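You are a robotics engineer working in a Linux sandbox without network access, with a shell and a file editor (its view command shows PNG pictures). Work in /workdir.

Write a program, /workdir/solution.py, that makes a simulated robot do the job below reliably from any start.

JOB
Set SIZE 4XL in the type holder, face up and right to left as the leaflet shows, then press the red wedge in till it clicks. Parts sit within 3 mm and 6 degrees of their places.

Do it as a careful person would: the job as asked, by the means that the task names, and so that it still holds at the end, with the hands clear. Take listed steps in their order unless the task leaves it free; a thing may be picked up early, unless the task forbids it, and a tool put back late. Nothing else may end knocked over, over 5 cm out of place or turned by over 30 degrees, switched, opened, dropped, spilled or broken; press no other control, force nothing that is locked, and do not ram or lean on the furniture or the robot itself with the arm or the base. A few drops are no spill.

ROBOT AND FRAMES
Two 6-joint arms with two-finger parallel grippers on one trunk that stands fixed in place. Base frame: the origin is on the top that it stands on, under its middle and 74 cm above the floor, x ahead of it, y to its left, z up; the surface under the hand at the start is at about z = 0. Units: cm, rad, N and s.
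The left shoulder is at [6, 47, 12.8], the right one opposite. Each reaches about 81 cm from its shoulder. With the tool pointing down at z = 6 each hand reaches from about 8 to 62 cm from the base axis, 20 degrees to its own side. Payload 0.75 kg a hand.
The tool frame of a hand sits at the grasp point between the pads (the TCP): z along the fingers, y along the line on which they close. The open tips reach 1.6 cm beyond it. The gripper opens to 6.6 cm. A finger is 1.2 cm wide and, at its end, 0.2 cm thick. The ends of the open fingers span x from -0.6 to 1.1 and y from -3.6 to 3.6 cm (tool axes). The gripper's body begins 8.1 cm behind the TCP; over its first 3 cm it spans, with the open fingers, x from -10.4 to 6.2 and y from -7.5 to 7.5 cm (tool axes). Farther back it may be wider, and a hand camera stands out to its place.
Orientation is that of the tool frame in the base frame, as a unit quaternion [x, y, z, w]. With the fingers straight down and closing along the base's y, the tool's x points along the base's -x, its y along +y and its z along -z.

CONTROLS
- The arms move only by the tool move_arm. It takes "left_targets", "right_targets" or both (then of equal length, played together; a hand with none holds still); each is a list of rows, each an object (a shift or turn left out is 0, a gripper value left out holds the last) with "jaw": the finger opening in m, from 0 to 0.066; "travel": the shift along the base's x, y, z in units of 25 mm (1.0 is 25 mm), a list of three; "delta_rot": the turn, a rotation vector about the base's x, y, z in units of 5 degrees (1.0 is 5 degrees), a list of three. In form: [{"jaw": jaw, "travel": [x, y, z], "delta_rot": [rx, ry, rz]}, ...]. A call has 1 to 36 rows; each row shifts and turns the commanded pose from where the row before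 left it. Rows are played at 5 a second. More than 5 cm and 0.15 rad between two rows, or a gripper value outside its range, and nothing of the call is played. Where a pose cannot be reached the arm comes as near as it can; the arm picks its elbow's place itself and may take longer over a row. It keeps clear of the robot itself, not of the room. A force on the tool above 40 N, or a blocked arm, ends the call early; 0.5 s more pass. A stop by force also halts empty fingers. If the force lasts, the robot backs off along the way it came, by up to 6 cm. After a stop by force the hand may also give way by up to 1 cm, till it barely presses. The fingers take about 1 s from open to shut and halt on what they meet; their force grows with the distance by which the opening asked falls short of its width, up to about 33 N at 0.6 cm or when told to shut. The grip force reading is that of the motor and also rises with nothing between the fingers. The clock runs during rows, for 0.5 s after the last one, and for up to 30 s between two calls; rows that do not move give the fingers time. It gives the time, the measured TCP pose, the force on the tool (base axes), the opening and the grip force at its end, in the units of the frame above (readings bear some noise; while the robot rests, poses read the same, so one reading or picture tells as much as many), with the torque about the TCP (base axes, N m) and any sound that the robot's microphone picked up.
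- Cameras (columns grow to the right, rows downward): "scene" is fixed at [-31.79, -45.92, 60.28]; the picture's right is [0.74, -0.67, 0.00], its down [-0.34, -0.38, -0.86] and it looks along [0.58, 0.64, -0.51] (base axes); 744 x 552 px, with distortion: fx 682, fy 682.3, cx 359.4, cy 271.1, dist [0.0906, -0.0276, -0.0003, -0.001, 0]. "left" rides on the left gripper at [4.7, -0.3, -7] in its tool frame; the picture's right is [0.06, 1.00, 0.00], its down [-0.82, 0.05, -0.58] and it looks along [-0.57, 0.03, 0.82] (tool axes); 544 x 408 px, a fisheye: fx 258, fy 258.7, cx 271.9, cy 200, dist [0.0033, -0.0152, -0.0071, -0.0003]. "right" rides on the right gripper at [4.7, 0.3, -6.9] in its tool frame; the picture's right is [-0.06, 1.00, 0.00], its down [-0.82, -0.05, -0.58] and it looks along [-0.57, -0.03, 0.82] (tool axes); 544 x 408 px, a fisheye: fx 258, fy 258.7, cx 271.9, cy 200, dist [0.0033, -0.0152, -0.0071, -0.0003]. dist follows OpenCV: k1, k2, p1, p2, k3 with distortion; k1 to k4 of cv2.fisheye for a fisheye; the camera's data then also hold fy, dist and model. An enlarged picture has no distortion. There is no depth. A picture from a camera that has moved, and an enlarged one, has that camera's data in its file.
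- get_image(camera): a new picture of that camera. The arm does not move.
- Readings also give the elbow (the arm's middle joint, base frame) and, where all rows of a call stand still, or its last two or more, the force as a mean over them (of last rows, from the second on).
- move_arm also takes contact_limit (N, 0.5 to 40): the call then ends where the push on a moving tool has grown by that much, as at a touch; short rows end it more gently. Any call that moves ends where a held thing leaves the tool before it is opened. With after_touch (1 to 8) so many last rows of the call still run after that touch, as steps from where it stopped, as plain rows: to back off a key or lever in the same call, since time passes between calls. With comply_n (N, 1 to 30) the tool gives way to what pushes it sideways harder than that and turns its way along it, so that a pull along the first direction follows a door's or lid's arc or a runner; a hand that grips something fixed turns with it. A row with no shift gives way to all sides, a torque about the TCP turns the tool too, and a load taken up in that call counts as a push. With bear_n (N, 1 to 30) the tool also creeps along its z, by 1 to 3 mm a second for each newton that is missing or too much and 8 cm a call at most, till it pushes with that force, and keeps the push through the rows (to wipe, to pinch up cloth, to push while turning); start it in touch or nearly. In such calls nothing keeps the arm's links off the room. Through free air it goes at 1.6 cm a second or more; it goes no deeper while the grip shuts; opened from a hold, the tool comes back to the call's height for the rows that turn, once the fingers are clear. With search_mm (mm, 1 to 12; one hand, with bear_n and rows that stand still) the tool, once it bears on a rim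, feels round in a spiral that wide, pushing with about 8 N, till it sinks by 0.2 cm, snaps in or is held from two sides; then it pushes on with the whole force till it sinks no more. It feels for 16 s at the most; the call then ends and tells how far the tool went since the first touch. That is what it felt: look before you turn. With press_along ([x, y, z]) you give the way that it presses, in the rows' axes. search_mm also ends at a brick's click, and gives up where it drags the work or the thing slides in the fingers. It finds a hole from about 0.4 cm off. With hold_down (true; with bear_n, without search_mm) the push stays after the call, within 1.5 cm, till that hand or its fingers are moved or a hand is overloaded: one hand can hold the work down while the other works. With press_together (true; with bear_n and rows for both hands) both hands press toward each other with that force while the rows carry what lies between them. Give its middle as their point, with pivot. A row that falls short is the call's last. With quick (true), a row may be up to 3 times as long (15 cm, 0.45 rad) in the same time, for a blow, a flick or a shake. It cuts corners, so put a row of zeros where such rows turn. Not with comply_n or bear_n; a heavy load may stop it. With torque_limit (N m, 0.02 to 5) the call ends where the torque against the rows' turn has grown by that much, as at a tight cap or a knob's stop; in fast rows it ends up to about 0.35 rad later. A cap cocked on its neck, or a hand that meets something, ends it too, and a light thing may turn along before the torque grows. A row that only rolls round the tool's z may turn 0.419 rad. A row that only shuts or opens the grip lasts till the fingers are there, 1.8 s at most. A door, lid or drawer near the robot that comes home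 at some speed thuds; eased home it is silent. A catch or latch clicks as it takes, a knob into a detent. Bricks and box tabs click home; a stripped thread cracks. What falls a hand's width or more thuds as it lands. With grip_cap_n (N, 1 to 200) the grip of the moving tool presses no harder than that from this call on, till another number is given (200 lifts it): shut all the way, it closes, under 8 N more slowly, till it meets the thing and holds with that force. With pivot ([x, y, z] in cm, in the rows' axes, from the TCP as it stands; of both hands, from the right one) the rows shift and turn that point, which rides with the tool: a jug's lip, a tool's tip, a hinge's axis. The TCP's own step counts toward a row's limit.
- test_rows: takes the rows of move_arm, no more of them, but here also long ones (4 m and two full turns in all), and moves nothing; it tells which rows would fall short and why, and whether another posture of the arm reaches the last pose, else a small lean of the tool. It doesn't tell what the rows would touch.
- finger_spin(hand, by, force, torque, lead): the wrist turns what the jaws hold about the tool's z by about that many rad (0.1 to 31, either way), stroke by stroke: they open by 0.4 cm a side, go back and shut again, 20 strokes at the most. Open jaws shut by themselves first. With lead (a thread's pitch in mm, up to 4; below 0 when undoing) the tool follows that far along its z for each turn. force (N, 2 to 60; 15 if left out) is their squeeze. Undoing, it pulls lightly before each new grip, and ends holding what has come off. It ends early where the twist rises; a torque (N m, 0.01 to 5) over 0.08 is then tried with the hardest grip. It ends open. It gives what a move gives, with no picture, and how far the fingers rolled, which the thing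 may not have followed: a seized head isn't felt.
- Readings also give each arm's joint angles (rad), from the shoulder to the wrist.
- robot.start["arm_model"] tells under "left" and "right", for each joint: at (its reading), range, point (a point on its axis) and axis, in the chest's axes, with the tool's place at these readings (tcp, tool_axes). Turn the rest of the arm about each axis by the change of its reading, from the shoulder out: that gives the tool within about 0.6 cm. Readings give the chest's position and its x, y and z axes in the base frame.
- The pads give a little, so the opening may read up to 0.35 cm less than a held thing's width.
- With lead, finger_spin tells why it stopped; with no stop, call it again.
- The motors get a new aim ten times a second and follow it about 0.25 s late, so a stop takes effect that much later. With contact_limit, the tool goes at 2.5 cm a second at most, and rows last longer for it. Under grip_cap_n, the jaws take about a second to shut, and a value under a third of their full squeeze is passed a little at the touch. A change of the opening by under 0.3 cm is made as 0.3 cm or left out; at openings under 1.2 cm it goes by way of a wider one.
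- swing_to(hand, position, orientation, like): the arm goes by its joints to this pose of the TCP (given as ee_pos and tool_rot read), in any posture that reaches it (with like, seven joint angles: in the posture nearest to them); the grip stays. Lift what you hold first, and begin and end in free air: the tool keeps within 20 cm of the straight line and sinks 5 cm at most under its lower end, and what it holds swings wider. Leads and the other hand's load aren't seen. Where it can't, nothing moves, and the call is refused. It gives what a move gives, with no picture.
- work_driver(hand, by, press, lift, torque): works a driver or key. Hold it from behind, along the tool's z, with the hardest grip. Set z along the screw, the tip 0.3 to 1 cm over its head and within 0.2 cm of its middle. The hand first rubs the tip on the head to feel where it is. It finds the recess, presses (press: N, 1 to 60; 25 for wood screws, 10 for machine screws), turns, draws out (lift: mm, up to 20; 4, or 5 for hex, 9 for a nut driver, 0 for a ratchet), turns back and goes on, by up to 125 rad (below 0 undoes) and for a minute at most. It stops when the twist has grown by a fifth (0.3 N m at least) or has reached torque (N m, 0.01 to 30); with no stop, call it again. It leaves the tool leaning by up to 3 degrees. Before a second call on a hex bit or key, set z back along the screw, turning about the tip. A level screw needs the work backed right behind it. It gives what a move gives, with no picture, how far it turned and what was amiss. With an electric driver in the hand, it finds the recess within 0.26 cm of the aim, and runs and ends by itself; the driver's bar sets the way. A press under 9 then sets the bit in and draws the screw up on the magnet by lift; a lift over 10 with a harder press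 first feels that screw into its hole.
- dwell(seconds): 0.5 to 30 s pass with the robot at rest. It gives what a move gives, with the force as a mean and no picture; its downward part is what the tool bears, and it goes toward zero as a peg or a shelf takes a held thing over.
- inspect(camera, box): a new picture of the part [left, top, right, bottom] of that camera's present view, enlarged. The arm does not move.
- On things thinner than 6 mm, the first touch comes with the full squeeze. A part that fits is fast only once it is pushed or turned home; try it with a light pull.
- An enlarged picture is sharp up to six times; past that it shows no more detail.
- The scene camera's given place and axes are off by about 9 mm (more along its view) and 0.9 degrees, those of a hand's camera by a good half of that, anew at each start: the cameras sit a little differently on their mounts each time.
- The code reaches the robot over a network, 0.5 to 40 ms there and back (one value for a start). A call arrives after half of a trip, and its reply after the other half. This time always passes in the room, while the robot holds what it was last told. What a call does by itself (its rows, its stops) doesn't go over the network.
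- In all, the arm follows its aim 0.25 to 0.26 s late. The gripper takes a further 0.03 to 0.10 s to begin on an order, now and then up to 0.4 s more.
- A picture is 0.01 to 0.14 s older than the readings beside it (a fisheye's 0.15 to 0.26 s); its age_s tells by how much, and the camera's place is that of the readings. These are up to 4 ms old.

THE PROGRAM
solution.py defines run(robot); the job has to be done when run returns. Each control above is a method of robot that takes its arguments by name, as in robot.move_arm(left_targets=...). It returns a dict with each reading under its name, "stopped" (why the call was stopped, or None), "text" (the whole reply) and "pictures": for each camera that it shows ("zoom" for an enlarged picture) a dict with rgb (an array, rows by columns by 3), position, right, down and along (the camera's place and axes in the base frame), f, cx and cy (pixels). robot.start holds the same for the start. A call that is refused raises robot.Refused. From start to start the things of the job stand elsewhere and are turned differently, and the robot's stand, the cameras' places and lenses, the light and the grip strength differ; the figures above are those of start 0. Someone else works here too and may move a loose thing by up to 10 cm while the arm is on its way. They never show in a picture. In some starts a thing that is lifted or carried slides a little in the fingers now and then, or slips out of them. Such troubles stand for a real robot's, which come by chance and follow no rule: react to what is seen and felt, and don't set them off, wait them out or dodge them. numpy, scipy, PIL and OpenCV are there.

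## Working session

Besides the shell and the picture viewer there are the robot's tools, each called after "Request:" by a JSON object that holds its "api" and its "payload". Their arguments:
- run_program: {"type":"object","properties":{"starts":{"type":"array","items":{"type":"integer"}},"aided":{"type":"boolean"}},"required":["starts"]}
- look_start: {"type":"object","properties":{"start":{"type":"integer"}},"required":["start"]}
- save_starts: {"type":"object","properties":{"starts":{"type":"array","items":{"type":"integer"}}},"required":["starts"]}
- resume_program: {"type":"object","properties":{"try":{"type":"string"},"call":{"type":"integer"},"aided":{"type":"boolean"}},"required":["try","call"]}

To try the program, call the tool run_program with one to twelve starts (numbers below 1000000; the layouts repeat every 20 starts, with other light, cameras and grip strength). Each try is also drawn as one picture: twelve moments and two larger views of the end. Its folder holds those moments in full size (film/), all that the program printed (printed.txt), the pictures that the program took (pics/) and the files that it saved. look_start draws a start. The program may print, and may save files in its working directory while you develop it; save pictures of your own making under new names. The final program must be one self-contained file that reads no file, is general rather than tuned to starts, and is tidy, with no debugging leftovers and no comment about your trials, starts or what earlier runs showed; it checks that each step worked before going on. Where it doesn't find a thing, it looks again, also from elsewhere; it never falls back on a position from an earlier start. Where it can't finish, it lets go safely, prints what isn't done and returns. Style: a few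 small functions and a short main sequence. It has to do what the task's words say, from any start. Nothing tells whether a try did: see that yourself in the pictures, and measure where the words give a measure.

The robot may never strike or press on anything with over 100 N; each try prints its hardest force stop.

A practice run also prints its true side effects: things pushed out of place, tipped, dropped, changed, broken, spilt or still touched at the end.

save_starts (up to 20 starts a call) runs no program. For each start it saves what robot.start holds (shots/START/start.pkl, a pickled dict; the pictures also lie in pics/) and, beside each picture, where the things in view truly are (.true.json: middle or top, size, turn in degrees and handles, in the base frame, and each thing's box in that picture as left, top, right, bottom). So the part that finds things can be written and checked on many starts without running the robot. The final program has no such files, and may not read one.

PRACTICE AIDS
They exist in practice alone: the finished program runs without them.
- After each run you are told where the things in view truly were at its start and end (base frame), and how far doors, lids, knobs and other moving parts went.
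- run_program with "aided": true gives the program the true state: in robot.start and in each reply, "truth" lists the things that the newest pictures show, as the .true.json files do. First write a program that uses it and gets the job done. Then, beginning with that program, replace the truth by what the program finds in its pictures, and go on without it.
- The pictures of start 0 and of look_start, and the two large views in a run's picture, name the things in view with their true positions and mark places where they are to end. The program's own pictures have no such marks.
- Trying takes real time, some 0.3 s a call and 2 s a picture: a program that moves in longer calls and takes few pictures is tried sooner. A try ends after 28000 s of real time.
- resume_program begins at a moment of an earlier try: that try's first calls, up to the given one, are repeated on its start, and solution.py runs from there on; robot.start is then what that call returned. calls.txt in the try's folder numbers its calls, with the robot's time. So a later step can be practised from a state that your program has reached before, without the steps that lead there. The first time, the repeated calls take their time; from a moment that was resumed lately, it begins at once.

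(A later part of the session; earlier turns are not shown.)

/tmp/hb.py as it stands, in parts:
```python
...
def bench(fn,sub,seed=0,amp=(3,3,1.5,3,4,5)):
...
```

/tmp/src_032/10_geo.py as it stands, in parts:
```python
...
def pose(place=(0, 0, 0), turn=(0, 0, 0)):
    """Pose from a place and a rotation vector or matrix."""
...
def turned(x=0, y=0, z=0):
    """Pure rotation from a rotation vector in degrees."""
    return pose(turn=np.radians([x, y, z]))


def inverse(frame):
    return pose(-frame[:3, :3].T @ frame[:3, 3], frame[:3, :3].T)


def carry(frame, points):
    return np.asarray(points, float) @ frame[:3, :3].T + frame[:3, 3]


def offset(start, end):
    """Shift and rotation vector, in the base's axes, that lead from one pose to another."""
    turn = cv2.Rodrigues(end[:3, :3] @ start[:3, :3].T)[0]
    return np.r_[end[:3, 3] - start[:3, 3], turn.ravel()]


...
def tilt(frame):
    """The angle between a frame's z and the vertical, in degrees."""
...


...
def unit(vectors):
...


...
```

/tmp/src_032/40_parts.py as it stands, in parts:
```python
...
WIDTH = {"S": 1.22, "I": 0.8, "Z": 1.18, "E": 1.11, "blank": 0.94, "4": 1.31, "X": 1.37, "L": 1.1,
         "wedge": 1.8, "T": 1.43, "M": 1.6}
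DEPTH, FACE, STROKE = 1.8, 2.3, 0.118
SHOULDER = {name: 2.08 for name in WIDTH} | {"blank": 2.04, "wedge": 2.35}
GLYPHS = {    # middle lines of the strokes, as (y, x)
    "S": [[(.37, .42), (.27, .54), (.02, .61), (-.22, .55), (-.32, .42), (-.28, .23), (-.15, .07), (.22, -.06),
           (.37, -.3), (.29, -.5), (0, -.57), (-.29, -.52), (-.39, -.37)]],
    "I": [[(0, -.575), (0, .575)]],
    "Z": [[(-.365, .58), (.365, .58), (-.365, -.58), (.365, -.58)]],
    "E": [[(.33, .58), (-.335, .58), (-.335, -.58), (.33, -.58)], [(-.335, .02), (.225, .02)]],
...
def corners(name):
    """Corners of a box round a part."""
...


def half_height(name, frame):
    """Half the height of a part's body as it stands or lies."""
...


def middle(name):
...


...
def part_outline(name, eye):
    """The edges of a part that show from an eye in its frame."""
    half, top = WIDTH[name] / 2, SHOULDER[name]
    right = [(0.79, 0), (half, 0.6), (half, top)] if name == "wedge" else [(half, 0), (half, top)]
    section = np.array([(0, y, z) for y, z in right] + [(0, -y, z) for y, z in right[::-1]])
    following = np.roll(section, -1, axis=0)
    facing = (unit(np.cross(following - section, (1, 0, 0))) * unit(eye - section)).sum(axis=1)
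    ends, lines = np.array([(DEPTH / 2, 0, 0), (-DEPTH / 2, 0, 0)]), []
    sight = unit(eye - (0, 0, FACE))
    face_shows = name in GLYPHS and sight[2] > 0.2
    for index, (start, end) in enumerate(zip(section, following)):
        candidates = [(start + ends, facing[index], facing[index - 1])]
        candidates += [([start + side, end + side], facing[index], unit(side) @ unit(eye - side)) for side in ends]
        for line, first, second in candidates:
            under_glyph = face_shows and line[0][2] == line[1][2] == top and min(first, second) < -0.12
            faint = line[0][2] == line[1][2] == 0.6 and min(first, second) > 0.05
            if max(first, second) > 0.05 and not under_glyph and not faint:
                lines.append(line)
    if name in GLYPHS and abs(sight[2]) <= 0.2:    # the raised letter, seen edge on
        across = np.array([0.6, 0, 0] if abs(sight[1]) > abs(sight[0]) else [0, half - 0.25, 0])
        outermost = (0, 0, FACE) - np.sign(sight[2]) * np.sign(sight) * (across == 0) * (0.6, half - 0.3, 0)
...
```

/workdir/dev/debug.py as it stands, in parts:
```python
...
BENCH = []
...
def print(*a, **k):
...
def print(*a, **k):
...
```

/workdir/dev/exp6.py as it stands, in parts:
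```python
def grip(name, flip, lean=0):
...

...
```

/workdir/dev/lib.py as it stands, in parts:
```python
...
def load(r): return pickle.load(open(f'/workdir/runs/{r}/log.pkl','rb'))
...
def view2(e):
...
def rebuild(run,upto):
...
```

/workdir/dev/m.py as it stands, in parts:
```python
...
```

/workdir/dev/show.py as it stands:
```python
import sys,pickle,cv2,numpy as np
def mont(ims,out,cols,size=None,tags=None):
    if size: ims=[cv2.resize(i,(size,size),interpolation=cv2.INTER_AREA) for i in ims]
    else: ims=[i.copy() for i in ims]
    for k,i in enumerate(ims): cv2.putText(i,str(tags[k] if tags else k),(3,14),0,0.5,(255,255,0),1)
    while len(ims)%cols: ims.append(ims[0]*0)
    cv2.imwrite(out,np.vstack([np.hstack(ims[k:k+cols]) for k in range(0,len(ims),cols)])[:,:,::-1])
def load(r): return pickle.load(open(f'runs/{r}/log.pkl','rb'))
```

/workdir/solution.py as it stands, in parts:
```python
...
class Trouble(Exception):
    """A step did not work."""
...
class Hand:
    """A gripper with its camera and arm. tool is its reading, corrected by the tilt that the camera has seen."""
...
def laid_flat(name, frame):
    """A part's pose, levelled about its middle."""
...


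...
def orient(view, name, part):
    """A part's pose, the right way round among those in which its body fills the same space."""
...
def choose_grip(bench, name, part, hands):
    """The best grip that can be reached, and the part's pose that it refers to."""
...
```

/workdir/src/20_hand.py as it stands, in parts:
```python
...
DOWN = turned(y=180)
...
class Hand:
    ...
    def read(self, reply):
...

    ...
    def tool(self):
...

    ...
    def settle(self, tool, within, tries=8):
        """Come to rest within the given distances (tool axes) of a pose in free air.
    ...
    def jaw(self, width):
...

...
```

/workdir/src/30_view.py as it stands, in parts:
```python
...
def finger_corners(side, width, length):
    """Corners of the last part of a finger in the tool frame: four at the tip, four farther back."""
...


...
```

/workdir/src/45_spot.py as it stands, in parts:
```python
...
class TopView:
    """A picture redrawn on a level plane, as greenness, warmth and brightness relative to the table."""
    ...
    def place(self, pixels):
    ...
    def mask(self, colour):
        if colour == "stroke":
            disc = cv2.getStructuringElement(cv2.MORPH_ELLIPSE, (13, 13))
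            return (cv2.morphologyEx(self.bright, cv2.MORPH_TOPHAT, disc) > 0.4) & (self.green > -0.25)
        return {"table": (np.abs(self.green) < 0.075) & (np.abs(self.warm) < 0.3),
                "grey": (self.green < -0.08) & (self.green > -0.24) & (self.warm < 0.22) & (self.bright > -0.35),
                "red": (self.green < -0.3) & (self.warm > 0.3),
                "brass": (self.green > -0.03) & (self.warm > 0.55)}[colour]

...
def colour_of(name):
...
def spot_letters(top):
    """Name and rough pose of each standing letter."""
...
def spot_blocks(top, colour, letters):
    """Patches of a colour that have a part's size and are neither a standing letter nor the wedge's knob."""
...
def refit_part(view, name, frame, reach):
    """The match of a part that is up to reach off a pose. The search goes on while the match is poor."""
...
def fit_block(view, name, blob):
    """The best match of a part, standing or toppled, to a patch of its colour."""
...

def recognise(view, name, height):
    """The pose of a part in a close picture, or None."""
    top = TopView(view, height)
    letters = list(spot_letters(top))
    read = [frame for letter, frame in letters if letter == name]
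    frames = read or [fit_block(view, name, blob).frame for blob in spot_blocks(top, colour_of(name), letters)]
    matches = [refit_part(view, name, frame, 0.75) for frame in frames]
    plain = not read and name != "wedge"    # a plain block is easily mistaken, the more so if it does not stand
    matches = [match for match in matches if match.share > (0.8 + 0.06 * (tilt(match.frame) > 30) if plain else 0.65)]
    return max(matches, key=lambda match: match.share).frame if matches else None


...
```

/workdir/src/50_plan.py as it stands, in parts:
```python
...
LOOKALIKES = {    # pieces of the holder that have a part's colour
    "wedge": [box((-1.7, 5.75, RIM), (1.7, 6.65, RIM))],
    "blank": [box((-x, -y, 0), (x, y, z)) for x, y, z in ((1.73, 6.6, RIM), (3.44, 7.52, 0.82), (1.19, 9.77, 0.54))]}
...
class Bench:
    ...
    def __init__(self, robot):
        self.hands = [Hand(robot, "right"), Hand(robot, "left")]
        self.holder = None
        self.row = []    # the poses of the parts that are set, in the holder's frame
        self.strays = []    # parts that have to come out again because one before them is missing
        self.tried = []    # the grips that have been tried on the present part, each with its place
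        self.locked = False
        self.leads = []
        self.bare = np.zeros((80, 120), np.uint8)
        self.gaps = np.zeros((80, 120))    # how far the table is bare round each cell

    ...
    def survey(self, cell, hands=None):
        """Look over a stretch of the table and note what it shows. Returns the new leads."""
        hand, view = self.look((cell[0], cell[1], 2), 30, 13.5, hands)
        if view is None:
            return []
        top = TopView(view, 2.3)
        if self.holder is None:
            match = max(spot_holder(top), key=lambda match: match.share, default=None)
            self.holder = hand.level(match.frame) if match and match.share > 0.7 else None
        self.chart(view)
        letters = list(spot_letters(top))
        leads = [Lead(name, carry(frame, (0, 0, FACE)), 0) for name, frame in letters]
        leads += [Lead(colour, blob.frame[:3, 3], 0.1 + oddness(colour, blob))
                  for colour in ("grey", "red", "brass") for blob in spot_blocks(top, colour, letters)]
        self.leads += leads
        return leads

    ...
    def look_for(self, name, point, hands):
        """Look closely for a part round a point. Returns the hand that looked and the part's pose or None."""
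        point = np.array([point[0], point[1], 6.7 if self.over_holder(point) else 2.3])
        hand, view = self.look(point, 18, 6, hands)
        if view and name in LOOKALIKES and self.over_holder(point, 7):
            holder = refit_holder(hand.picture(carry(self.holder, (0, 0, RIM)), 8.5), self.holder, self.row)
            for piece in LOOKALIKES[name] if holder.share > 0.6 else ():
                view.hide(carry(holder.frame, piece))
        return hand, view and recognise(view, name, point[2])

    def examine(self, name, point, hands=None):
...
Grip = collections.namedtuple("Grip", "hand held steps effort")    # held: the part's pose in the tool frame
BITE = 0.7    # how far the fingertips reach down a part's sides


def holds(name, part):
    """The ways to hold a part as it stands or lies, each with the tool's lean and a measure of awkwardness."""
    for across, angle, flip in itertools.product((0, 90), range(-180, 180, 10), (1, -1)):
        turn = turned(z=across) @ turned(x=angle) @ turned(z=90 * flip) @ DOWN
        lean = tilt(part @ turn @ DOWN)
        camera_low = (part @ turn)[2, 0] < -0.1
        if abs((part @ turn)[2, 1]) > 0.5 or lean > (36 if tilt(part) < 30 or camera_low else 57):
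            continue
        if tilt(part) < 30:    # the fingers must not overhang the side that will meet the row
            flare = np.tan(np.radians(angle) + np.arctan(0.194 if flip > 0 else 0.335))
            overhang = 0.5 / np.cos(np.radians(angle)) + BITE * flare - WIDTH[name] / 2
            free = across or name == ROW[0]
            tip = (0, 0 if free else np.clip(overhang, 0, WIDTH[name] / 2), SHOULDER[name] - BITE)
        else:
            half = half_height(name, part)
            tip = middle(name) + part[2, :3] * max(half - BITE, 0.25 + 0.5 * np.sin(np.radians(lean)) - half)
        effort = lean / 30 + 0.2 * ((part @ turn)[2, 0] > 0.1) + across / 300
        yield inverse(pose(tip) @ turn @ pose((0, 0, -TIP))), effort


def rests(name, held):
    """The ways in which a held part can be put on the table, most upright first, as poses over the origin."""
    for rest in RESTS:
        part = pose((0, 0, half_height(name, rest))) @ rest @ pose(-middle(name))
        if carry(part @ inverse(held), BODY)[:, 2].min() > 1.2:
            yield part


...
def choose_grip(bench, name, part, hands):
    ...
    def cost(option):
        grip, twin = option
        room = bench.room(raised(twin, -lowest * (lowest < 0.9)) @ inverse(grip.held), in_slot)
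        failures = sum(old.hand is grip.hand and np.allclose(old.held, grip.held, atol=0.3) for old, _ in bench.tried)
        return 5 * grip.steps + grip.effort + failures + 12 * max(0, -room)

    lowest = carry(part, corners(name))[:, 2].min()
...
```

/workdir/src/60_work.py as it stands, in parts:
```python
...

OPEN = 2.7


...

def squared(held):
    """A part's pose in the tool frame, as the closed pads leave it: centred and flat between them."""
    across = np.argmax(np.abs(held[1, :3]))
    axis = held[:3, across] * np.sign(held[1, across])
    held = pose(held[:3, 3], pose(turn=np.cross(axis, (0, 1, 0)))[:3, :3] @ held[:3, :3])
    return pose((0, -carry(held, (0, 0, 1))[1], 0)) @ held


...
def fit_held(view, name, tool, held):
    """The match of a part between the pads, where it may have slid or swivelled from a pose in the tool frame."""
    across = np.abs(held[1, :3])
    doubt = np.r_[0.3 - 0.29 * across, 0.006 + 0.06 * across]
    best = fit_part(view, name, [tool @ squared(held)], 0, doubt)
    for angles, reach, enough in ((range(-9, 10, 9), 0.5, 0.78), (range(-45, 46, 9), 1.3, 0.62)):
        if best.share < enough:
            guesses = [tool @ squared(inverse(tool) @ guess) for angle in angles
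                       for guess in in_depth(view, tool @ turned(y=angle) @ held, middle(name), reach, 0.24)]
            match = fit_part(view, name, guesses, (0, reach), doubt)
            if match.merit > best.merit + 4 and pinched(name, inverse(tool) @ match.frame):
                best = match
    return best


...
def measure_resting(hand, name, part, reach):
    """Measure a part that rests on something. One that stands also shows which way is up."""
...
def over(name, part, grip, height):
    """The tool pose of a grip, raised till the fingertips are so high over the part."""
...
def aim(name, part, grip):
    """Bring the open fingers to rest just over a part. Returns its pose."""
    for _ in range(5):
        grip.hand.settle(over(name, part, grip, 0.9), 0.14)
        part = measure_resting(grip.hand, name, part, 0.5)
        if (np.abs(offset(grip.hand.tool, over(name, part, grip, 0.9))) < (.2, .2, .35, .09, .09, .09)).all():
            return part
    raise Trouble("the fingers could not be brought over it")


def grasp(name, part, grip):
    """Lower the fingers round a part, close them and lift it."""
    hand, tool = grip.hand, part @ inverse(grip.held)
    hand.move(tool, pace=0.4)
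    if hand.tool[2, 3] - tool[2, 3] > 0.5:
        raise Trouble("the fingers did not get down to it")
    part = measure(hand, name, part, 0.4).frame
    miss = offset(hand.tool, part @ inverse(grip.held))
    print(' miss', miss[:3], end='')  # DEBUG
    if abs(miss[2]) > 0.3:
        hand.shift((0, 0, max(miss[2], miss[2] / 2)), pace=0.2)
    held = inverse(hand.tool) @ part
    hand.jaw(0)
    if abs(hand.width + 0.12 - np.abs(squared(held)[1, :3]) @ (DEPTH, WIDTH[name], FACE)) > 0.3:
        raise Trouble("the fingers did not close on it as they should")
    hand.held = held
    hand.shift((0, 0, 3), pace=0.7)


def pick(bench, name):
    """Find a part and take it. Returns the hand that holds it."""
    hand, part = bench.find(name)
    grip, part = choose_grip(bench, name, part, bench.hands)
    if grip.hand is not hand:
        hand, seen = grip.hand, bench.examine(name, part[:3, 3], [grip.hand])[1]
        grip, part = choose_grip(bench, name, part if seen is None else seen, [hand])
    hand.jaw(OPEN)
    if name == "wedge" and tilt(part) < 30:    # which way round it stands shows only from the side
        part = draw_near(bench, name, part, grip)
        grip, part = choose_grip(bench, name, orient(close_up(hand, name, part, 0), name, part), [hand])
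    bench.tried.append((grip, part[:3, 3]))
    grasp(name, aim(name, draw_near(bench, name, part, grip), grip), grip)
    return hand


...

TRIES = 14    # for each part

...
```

```bash
cd /workdir; export OMP_NUM_THREADS=1; python dev/m.py 4 400 038s36:3,4,82,88,89,90,91,97,98,99,101,107; grep -n "" runs/038_start36/calls.txt | awk '{print substr($0,1,160)}' | grep -n -E " (5[3-6][0-9])\.[0-9]" | head -60
```

```text
349:349:349 531.7 s move_arm
350:350:350 531.7 s inspect
351:351:351 534.6 s move_arm
352:352:352 534.6 s inspect
353:353:353 537.3 s move_arm
354:354:354 537.3 s inspect
355:355:355 539.5 s move_arm
356:356:356 539.5 s inspect
357:357:357 541.6 s move_arm
358:358:358 541.6 s inspect
359:359:359 543.0 s move_arm
360:360:360 544.7 s move_arm
361:361:361 544.7 s inspect
362:362:362 547.8 s move_arm
363:363:363 549.2 s move_arm
364:364:364 553.1 s move_arm
365:365:365 554.0 s move_arm
366:366:366 554.0 s inspect
367:367:367 560.1 s move_arm
368:368:368 561.8 s move_arm
369:369:369 561.8 s inspect
370:370:370 563.3 s move_arm
371:371:371 564.2 s move_arm
372:372:372 565.6 s move_arm
373:373:373 567.5 s move_arm
374:374:374 568.4 s move_arm
375:375:375 569.4 s move_arm
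```

View /workdir/dev/a.png

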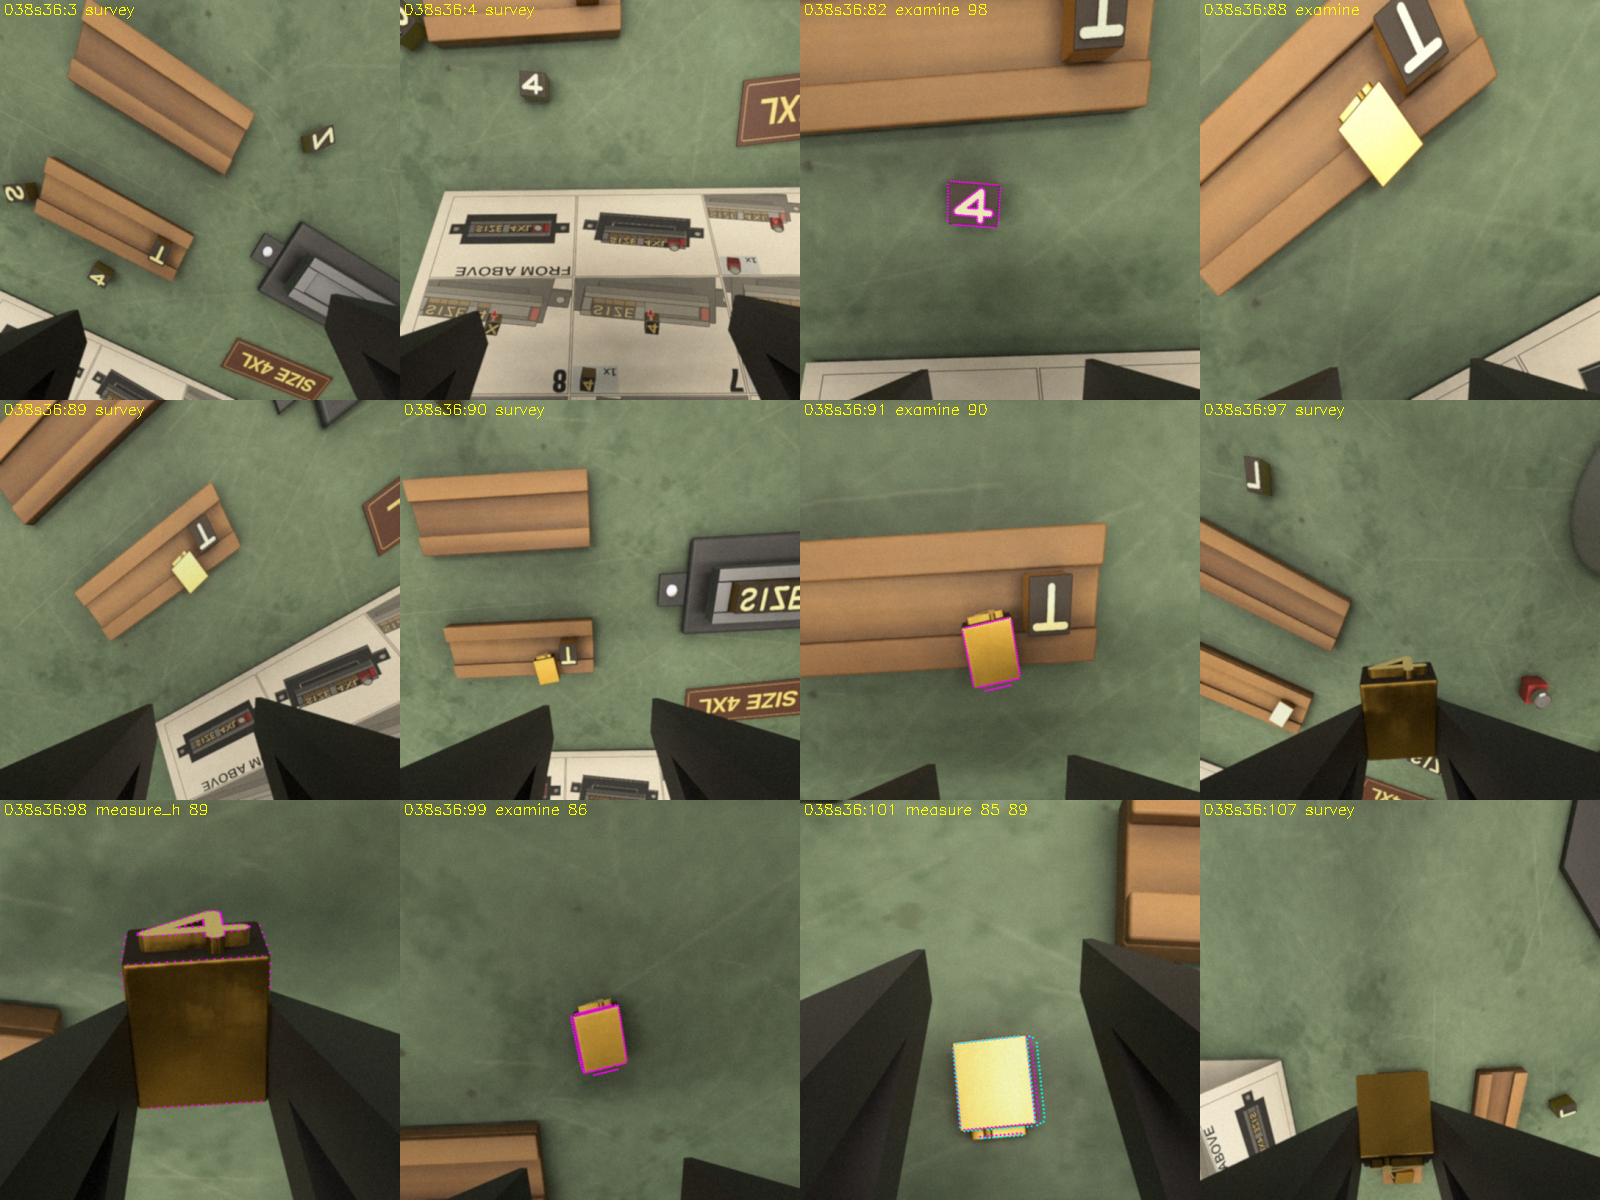

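```bash
cd /workdir; export OMP_NUM_THREADS=1; cp -r src /tmp/src_038; cat > /tmp/col.py <<'E'
exec(open('/workdir/dev/lib.py').read())
# colours of bright compact patches
for run,idx in (('038_start36',[88,89,90,91,97,99,101,109,110,111,112,113,114]),('038_start25',None),('038_start35',None),('032_start23',None)):
    L=load(run)
    for i,e in enumerate(L):
        if (idx and i not in idx) or (not idx and (e['tag'] not in('survey','examine','find') or i<17)): continue
        v=view2(e); top=TopView(v,2.3)
        m=((top.bright>.3)&top.shown&(top.green>-.13)).astype(np.uint8); m=cv2.morphologyEx(m,cv2.MORPH_OPEN,np.ones((9,9)))
        n,lab,st,c=cv2.connectedComponentsWithStats(m)
        for k in range(1,n):
            if 350<st[k,4]<2500 and max(st[k,2:4])<75:
                s=lab==k
                print(run[-2:],i,e['tag'][:4],top.place(c[k])[:2].round(),st[k,4],'g %.2f w %.2f b %.2f'%tuple(np.median(x[s]) for x in(top.green,top.warm,top.bright)),'brass %.2f'%top.mask('brass')[s].mean())
E
python /tmp/col.py
```

```text
36 88 exam [ 29. -20.] 1546 g -0.03 w 0.13 b 0.62 brass 0.00
36 88 exam [ 40. -18.] 537 g -0.12 w 0.04 b 0.47 brass 0.00
36 88 exam [ 39. -17.] 362 g -0.12 w 0.04 b 0.48 brass 0.00
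36 89 surv [ 44. -32.] 393 g -0.12 w 0.02 b 0.51 brass 0.00
36 89 surv [ 39. -24.] 467 g -0.12 w 0.04 b 0.40 brass 0.00
36 89 surv [ 40. -22.] 461 g -0.12 w 0.04 b 0.42 brass 0.00
36 89 surv [ 29. -20.] 1513 g 0.02 w 0.24 b 0.52 brass 0.00
36 97 surv [ 27. -17.] 1378 g -0.10 w -0.03 b 0.67 brass 0.00
36 101 meas [ 10. -12.] 977 g 0.02 w 0.25 b 0.49 brass 0.00
36 109 exam [ 32. -33.] 877 g 0.02 w 0.25 b 0.60 brass 0.00
36 110 surv [ 32. -33.] 826 g 0.07 w 0.47 b 0.42 brass 0.19
36 110 surv [ 39. -30.] 468 g -0.12 w 0.03 b 0.50 brass 0.00
36 110 surv [ 39. -29.] 609 g -0.12 w 0.03 b 0.51 brass 0.00
36 111 surv [ 32. -33.] 893 g -0.02 w 0.12 b 0.51 brass 0.00
36 112 surv [ 33. -33.] 830 g 0.07 w 0.53 b 0.43 brass 0.30
36 112 surv [ 39. -29.] 492 g -0.12 w 0.02 b 0.58 brass 0.00
36 112 surv [ 44. -23.] 446 g -0.12 w 0.04 b 0.51 brass 0.00
25 34 exam [39.  3.] 375 g -0.13 w 0.04 b 0.77 brass 0.00
25 48 exam [ 12. -17.] 561 g -0.11 w 0.44 b 0.34 brass 0.00
25 88 surv [41. 23.] 586 g -0.13 w 0.05 b 0.69 brass 0.00
25 88 surv [40. 25.] 477 g -0.13 w 0.05 b 0.68 brass 0.00
25 122 exam [17. 24.] 845 g 0.12 w 0.92 b 0.34 brass 1.00
25 124 exam [18. 23.] 599 g 0.12 w 0.92 b 0.39 brass 1.00
25 216 exam [29. 37.] 426 g 0.12 w 0.89 b 0.44 brass 1.00
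25 217 surv [29. 38.] 969 g 0.09 w 0.69 b 0.54 brass 0.93
35 24 exam [ 22. -29.] 911 g 0.13 w 0.88 b 0.35 brass 1.00
35 25 exam [ 22. -29.] 1192 g 0.14 w 0.89 b 0.42 brass 1.00
35 32 exam [ 30. -37.] 1009 g 0.12 w 0.90 b 0.33 brass 1.00
35 33 exam [ 30. -37.] 1165 g 0.13 w 0.90 b 0.37 brass 1.00
35 94 exam [29. 25.] 358 g -0.12 w 0.48 b 0.37 brass 0.00
35 105 exam [ 40. -12.] 1132 g -0.12 w 0.07 b 0.41 brass 0.00
35 105 exam [ 41. -10.] 1340 g -0.12 w 0.06 b 0.44 brass 0.00
35 129 exam [39. -8.] 782 g -0.12 w 0.05 b 0.37 brass 0.00
35 129 exam [40. -8.] 1832 g -0.12 w 0.05 b 0.43 brass 0.00
35 133 surv [47.  1.] 408 g -0.12 w 0.05 b 0.49 brass 0.00
35 135 surv [ 47. -12.] 430 g -0.13 w 0.04 b 0.44 brass 0.00
35 135 surv [ 50. -12.] 359 g -0.13 w 0.04 b 0.46 brass 0.00
35 135 surv [45. -6.] 516 g -0.13 w 0.04 b 0.47 brass 0.00
35 135 surv [46. -4.] 1778 g -0.13 w 0.04 b 0.46 brass 0.00
35 135 surv [41. -2.] 447 g -0.12 w 0.06 b 0.54 brass 0.00
35 135 surv [42. -1.] 675 g -0.13 w 0.06 b 0.53 brass 0.00
35 135 surv [46.  3.] 402 g -0.13 w 0.05 b 0.52 brass 0.00
35 135 surv [47.  3.] 438 g -0.13 w 0.05 b 0.51 brass 0.00
35 135 surv [53.  7.] 841 g -0.12 w 0.06 b 0.44 brass 0.00
35 135 surv [42. 10.] 576 g -0.13 w 0.05 b 0.59 brass 0.00
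35 135 surv [58. 15.] 731 g -0.13 w 0.06 b 0.51 brass 0.00
35 140 surv [ 41. -11.] 1579 g -0.13 w 0.06 b 0.56 brass 0.00
35 140 surv [ 50. -10.] 445 g -0.13 w 0.06 b 0.42 brass 0.00
35 140 surv [ 51. -10.] 564 g -0.13 w 0.06 b 0.39 brass 0.00
35 140 surv [44. -9.] 455 g -0.13 w 0.06 b 0.55 brass 0.00
35 140 surv [52. -8.] 605 g -0.13 w 0.05 b 0.41 brass 0.00
35 141 exam [ 40. -12.] 1083 g -0.12 w 0.05 b 0.38 brass 0.00
35 141 exam [ 40. -11.] 1327 g -0.12 w 0.05 b 0.35 brass 0.00
35 141 exam [40. -7.] 1189 g -0.12 w 0.06 b 0.32 brass 0.00
35 141 exam [39.  2.] 418 g -0.12 w 0.06 b 0.33 brass 0.00
35 143 surv [50.  0.] 1178 g -0.11 w 0.03 b 0.33 brass 0.00
35 143 surv [49. 20.] 737 g -0.11 w 0.06 b 0.32 brass 0.00
23 69 exam [28. 21.] 933 g -0.12 w 0.44 b 0.36 brass 0.00
23 70 exam [28. 23.] 624 g -0.11 w 0.43 b 0.35 brass 0.00
23 70 exam [30. 25.] 597 g -0.12 w -0.06 b 0.49 brass 0.00
23 118 surv [44. 29.] 1078 g -0.12 w 0.06 b 0.59 brass 0.00
23 120 exam [44. 26.] 702 g -0.12 w 0.05 b 0.62 brass 0.00
```

```bash
cd /workdir; export OMP_NUM_THREADS=1; python - <<'E'
import re
def sub(f,a,b):
    s=open(f).read(); assert s.count(a)==1,(f,a,s.count(a)); open(f,'w').write(s.replace(a,b))
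sub('src/45_spot.py','"brass": (self.green > -0.03) & (self.warm > 0.55)}[colour]','"brass": (self.green > -0.03) & (self.warm > 0.55) | (self.green > -0.07) & (self.bright > 0.38)}[colour]')
sub('src/40_parts.py','''    half, top = WIDTH[name] / 2, SHOULDER[name]
''','''    sight = unit(eye - (0, 0, FACE))
    face_shows = name in GLYPHS and sight[2] > 0.2
    bevel = BEVEL * (name in GLYPHS and sight[2] < 0.5)    # a shining side looks narrower than it is
    half, top = WIDTH[name] / 2 - bevel, SHOULDER[name]
''')
sub('src/40_parts.py','''    ends, lines = np.array([(DEPTH / 2, 0, 0), (-DEPTH / 2, 0, 0)]), []
    sight = unit(eye - (0, 0, FACE))
    face_shows = name in GLYPHS and sight[2] > 0.2
''','''    ends, lines = np.outer((1, -1), (DEPTH / 2 - bevel, 0, 0)), []
''')
sub('src/40_parts.py','DEPTH, FACE, STROKE = 1.8, 2.3, 0.118','DEPTH, FACE, STROKE, BEVEL = 1.8, 2.3, 0.118, 0.022')
E
cat > dev/t_lying.py <<'E'
exec(open('/workdir/dev/lib.py').read())
# refit lying letters with several bevels; print the lean off flat
def lean(f): return np.degrees(np.arccos(np.abs(f[2,:3]).max()))
sets=[('038_start25','X',range(122,226)),('038_start36','4',list(range(91,96))+list(range(99,106))+list(range(161,176))),('038_start35','S',range(24,45)),('030_start8','I',range(25,60)),('038_start28','I',range(25,60))]
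for run,name,idx in sets:
    L=load(run); res=collections.defaultdict(list)
    for i in idx:
        e=L[i]
        if e['tag']!='measure' or not e['fits']: continue
        f=max(e['fits'],key=lambda f:f['q'])['frame']
        if tilt(f)<45: continue
        v=view2(e)
        st=np.argmax(np.abs(f[2,:3])); c=f@pose(middle(name)); t=np.cross(c[:3,st],(0,0,np.sign(c[2,st])))
        g=pose(c[:3,3],pose(turn=t)[:3,:3]@c[:3,:3])@pose(-middle(name))
        for b in (0,.015,.022,.03):
            BEVEL=b; m=refit_part(v,name,g,.5); res[b].append((lean(m.frame),m.share*100,carry(m.frame,middle(name))[2]))
    for b,r in res.items():
        r=np.array(r); print(run,name,b,'n',len(r),'lean',np.percentile(r[:,0],[50,90,100]).round(),'share',np.percentile(r[:,1],[0,50]).round(),'z',np.percentile(r[:,2],[10,50,90]))
E
python dev/t_lying.py
```

```text
038_start25 X 0 n 63 lean [ 7. 15. 16.] share [77. 88.] z [0.94 1.1  1.21]
038_start25 X 0.015 n 63 lean [ 5.  7. 10.] share [66. 91.] z [0.98 1.13 1.25]
038_start25 X 0.022 n 63 lean [5. 7. 8.] share [48. 89.] z [0.88 1.2  1.32]
038_start25 X 0.03 n 63 lean [ 5.  6. 10.] share [76. 88.] z [1.16 1.28 1.39]
038_start36 4 0 n 14 lean [ 2.  6. 13.] share [78. 86.] z [-0.45  0.08  2.25]
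038_start36 4 0.015 n 14 lean [2. 5. 9.] share [75. 88.] z [-0.39  0.13  2.34]
038_start36 4 0.022 n 14 lean [1. 5. 8.] share [73. 87.] z [-0.3   0.14  2.36]
038_start36 4 0.03 n 14 lean [2. 5. 8.] share [72. 86.] z [-0.28  0.23  2.4 ]
038_start35 S 0 n 7 lean [3. 8. 8.] share [68. 87.] z [-0.41 -0.2   0.75]
038_start35 S 0.015 n 7 lean [3. 4. 5.] share [69. 87.] z [-0.43 -0.23  0.83]
038_start35 S 0.022 n 7 lean [3. 3. 3.] share [69. 88.] z [-0.41 -0.16  0.86]
038_start35 S 0.03 n 7 lean [3. 3. 3.] share [70. 89.] z [-0.39 -0.17  0.9 ]
030_start8 I 0 n 9 lean [ 4. 15. 21.] share [64. 90.] z [0.03 0.27 0.63]
030_start8 I 0.015 n 9 lean [ 4. 11. 14.] share [51. 85.] z [0.18 0.34 0.81]
030_start8 I 0.022 n 9 lean [ 3. 10. 14.] share [51. 85.] z [0.15 0.34 0.91]
030_start8 I 0.03 n 9 lean [ 4. 14. 15.] share [59. 86.] z [0.21 0.45 1.13]
038_start28 I 0 n 11 lean [ 2.  6. 15.] share [53. 89.] z [-0.09  0.18  0.78]
038_start28 I 0.015 n 11 lean [ 2. 10. 11.] share [53. 89.] z [-0.04  0.24  0.93]
038_start28 I 0.022 n 11 lean [ 3.  9. 16.] share [52. 91.] z [0.   0.28 1.  ]
038_start28 I 0.03 n 11 lean [ 3.  6. 16.] share [53. 86.] z [0.04 0.32 1.11]
```

```bash
cd /workdir; export OMP_NUM_THREADS=1; python - <<'E'
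def sub(f,a,b,n=1):
    s=open(f).read(); assert s.count(a)==n,(f,a,s.count(a)); open(f,'w').write(s.replace(a,b))
f='src/45_spot.py'
sub(f,'''def recognise(view, name, height):
    """The pose of a part in a close picture, or None."""
    top = TopView(view, height)
    letters = list(spot_letters(top))
    read = [frame for letter, frame in letters if letter == name]
    frames = read or [fit_block(view, name, blob).frame for blob in spot_blocks(top, colour_of(name), letters)]
    matches = [refit_part(view, name, frame, 0.75) for frame in frames]
''','''def recognise(top, name, letters):
    """The pose of a part in a close picture in which these letters stand, or None."""
    read = [frame for letter, frame in letters if letter == name]
    frames = read or [fit_block(top.view, name, blob).frame for blob in spot_blocks(top, colour_of(name), letters)]
    matches = [refit_part(top.view, name, frame, 0.75) for frame in frames]
''')
f='src/50_plan.py'
sub(f,'''        self.locked = False
''','''        self.neighbours = []    # the letters that stand close to the present part, each with its pose
        self.locked = False
''')
sub(f,'''        if view and name in LOOKALIKES and''','''        if view is None:
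            return None, None
        if name in LOOKALIKES and''')
sub(f,'''        return hand, view and recognise(view, name, point[2])
''','''        top = TopView(view, point[2])
        letters = list(spot_letters(top))
        part = recognise(top, name, letters)
        self.neighbours = [(other, refit_part(view, other, frame, 0.75).frame) for other, frame in letters
                           if part is not None and other != name and np.linalg.norm((frame - part)[:2, 3]) < 5]
        return hand, part
''')
sub(f,'''BITE = 0.7    # how far the fingertips reach down a part's sides
''','''BITE = 0.7    # how far the fingertips reach down a part's sides
SLACK = 0.9    # by how much the open fingers are wider than the part
''')
sub(f,'''    for across, angle, flip in itertools.product((0, 90), range(-180, 180, 10), (1, -1)):
        turn = turned(z=across) @ turned(x=angle) @ turned(z=90 * flip) @ DOWN
''','''    for across, angle, flip in itertools.product(range(3), range(-180, 180, 10), (1, -1)):
        turn = (np.eye(4), turned(z=90), turned(y=90))[across] @ turned(x=angle) @ turned(z=90 * flip) @ DOWN
''')
sub(f,'''            half = half_height(name, part)
            tip = middle(name) + part''','''            half, centre = half_height(name, part), corners(name).mean(axis=0) if across == 2 else middle(name)
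            tip = centre + part''')
sub(f,'+ across / 300','+ 0.3 * across')
sub(f,'''def rests(name, held):''','''def thickness(name, held):
    """A part's size between the pads."""
    return np.ptp(corners(name), axis=0)[np.argmax(np.abs(held[1, :3]))]


def crowding(bench, tool, width):
    """How deep the open fingers reach into one of the part's neighbours, with a margin."""
    points = np.concatenate([finger_corners(side, width, length)[4:] * (x, 1, 1)
                             for side in (1, -1) for length in (0, 0.6, 1.2, 1.8, 2.6) for x in (0, 1)])
    return max([0] + [(corners(name)[-1] + 0.25 - np.abs(carry(inverse(frame) @ tool, points))).min(axis=1).max()
                      for name, frame in bench.neighbours])


def rests(name, held):''')
sub(f,'''        return 5 * grip.steps + grip.effort + failures + 12 * max(0, -room)
''','''        crowded = crowding(bench, twin @ inverse(grip.held), thickness(name, grip.held) + SLACK)
        return 5 * grip.steps + grip.effort + failures + 12 * max(0, -room) + 25 * crowded
''')
f='src/60_work.py'
sub(f,'''def squared(held):''','''def squared(name, held):''')
sub(f,'''    return pose((0, -carry(held, (0, 0, 1))[1], 0)) @ held''','''    return pose((0, -carry(held, corners(name))[:, 1].mean(), 0)) @ held''')
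sub(f,'[tool @ squared(held)]','[tool @ squared(name, held)]')
sub(f,'tool @ squared(inverse(tool) @ guess)','tool @ squared(name, inverse(tool) @ guess)')
sub(f,'np.abs(squared(held)[1, :3]) @ (DEPTH, WIDTH[name], FACE))','thickness(name, grip.held))')
sub(f,'''    for _ in range(5):
        grip.hand.settle(over(name, part, grip, 0.9), 0.14)
        part = measure_resting(grip.hand, name, part, 0.5)
        if (np.abs(offset(grip.hand.tool, over(name, part, grip, 0.9))) < (.2, .2, .35, .09, .09, .09)).all():
''','''    for leniency in (1, 1, 1.2, 1.4, 1.6, 1.8):
        grip.hand.settle(over(name, part, grip, 0.9), 0.14)
        part = measure_resting(grip.hand, name, part, 0.5)
        miss = offset(grip.hand.tool, over(name, part, grip, 0.9))
        if (np.abs(miss) / leniency < (.2, .2, .35, .09, .09, .09)).all():
''')
sub(f,'''    hand.jaw(OPEN)
    if name == "wedge" and tilt''','''    hand.jaw(thickness(name, grip.held) + SLACK)
    if name == "wedge" and tilt''')
sub(f,'TRIES = 14 ','TRIES = 25 ')
sub(f,'OPEN = 2.7\n','OPEN = DEPTH + SLACK\n')
E
grep -h -o "[A-Za-z4]*: stopped in row [0-9]*[^@]*@[0-9]* p[0-9]*" runs/03*/detail.txt | cut -c1-30,115-; python - <<'E'
exec(open('/workdir/dev/lib.py').read())
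import os
for d in sorted(glob.glob('/workdir/runs/03[28]*')):
    t=open(d+'/detail.txt').read(); L=None
    for m in re.finditer(r'(\w+): stopped in row (\d+)[^@]*left the tool[^@]*@(\d+) p(\d+)',t):
        L=L or load(os.path.basename(d)); p=int(m[4])
        g=max(i for i in range(p) if L[i]['held'] is None)
        print(d[-11:],m[1],'row',m[2],'t',m[3],'last unheld pic t%.0f'%L[g]['clock'],[(e['tag'][:9],round(e['clock']),e['tool'][:3,3].round()) for e in L[g+1:p]])
E
```

```text
blank: stopped in row 7 (rightthe stop); the commanded pose is now the measured one @384 p69
blank: stopped in row 15 (righ the stop); the commanded pose is now the measured one @494 p85
blank: stopped in row 5 (left he stop); the commanded pose is now the measured one @630 p107
blank: stopped in row 5 (left he stop); the commanded pose is now the measured one @671 p114
wedge: stopped in row 5 (right8 p130
wedge: stopped in row 6 (left  p144
blank: stopped in row 26 (left6 p91
X: stopped in row 5 (left hand2
X: stopped in row 5 (left hand16
S: stopped in row 5 (right han4
4: stopped in row 5 (right han8
4: stopped in row 5 (right han09
032_start19 0wedge row 5 t 698 last unheld pic t693 [('measure_h', 696, array([24.,  4.,  5.]))]
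032_start19 wedge row 6 t 816 last unheld pic t812 []
038_start20 0blank row 26 t 516 last unheld pic t501 [('measure_h', 504, array([40., 30.,  6.])), ('survey', 510, array([22., 26., 25.]))]
038_start25 0X row 5 t 660 last unheld pic t654 [('measure_h', 657, array([22., 27.,  6.]))]
038_start25 X row 5 t 1166 last unheld pic t1163 []
038_start35 0S row 5 t 122 last unheld pic t117 [('measure_h', 120, array([ 22., -27.,   6.]))]
038_start36 04 row 5 t 464 last unheld pic t458 [('measure_h', 462, array([ 32., -21.,   6.]))]
038_start36 04 row 5 t 563 last unheld pic t542 [('measure_h', 545, array([  9., -12.,   4.])), ('survey', 554, array([ 28., -35.,  25.])), ('measure_h', 562, array([ 28., -36.,   8.]))]
```

```bash
cd /workdir; export OMP_NUM_THREADS=1; cat > dev/drop.py <<'E'

# ---- dev: let parts go at random moments while they are carried, to practise the recovery
_rng = None
_left = {}
_pr2 = Hand.play_rows
def _dropper(self, rows, **o):
    global _rng
    if _rng is None: _rng = np.random.default_rng(int(abs(self.reply['left_ee_pos'][0]) * 100 + self.fisheye['rgb'].sum() % 1000))
    n = len(BENCH[0].row)
    if self.held is not None and not o and len(rows) > 4 and n < 9:
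        if n not in _left: _left[n] = int(_rng.choice([1, 1, 1, 2, 2, 3, 4, 5, 6, 8])) if _rng.random() < DROP else -1
        _left[n] -= 1
        if _left[n] == 0:
            k = int(_rng.integers(0, min(len(rows) - 2, 8)))
            rows = [dict(r) for r in rows[:k + 3]]
            rows[k]['jaw'] = (self.width + 0.5) / 100
            _pr2(self, rows)
            self.play = np.zeros(6)
            raise Trouble(f'DEV DROP at {self.tool[:3, 3].round()}')
    return _pr2(self, rows, **o)
Hand.play_rows = _dropper
DROP = 0.45
E
cat src/*.py dev/debug.py dev/drop.py > solution.py; python -c "import solution"; cat > /tmp/t1.py <<'E'
exec(open('/workdir/dev/lib.py').read())
b,L=rebuild('038_start36',91)
for i in (88,91,109):
    e=L[i]; v=view2(e); top=TopView(v,2.3); letters=list(spot_letters(top)); part=recognise(top,'4',letters)
    print(i,[l for l,_ in letters],None if part is None else (part[:3,3],tilt(part)))
    if part is None: continue
    b.neighbours=[(o,refit_part(v,o,f,.75).frame) for o,f in letters]
    part=laid_flat('4',orient(v,'4',part)); t=time.time()
    g,_=choose_grip(b,'4',part,b.hands); print(g.steps,g.effort,g.held[1,:3],crowding(b,part@inverse(g.held),thickness('4',g.held)+SLACK),time.time()-t)
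    b.neighbours=[]; g,_=choose_grip(b,'4',part,b.hands); print(g.steps,g.effort,g.held[1,:3])
E
python /tmp/t1.py
```

```text
88 ['T'] (array([ 30.27, -19.95,   1.96]), np.float64(86.11590449534678))
2 0.600099283103414 [0. 0. 1.] 0 0.0486598014831543
2 9.928310341403185e-05 [-1.  0.  0.]
91 ['T'] (array([ 28.26, -19.94,   1.91]), np.float64(85.82864041251536))
2 0.6002344913373477 [0. 0. 1.] 0 0.04859042167663574
2 0.00023449133734778195 [-1.  0.  0.]
109 [] (array([ 32.96, -31.74,   0.92]), np.float64(99.79081540201187))
2 0.4878828598098336 [-0. -1. -0.] 0 0.047094106674194336
2 0.4878828598098336 [-0. -1. -0.]
```

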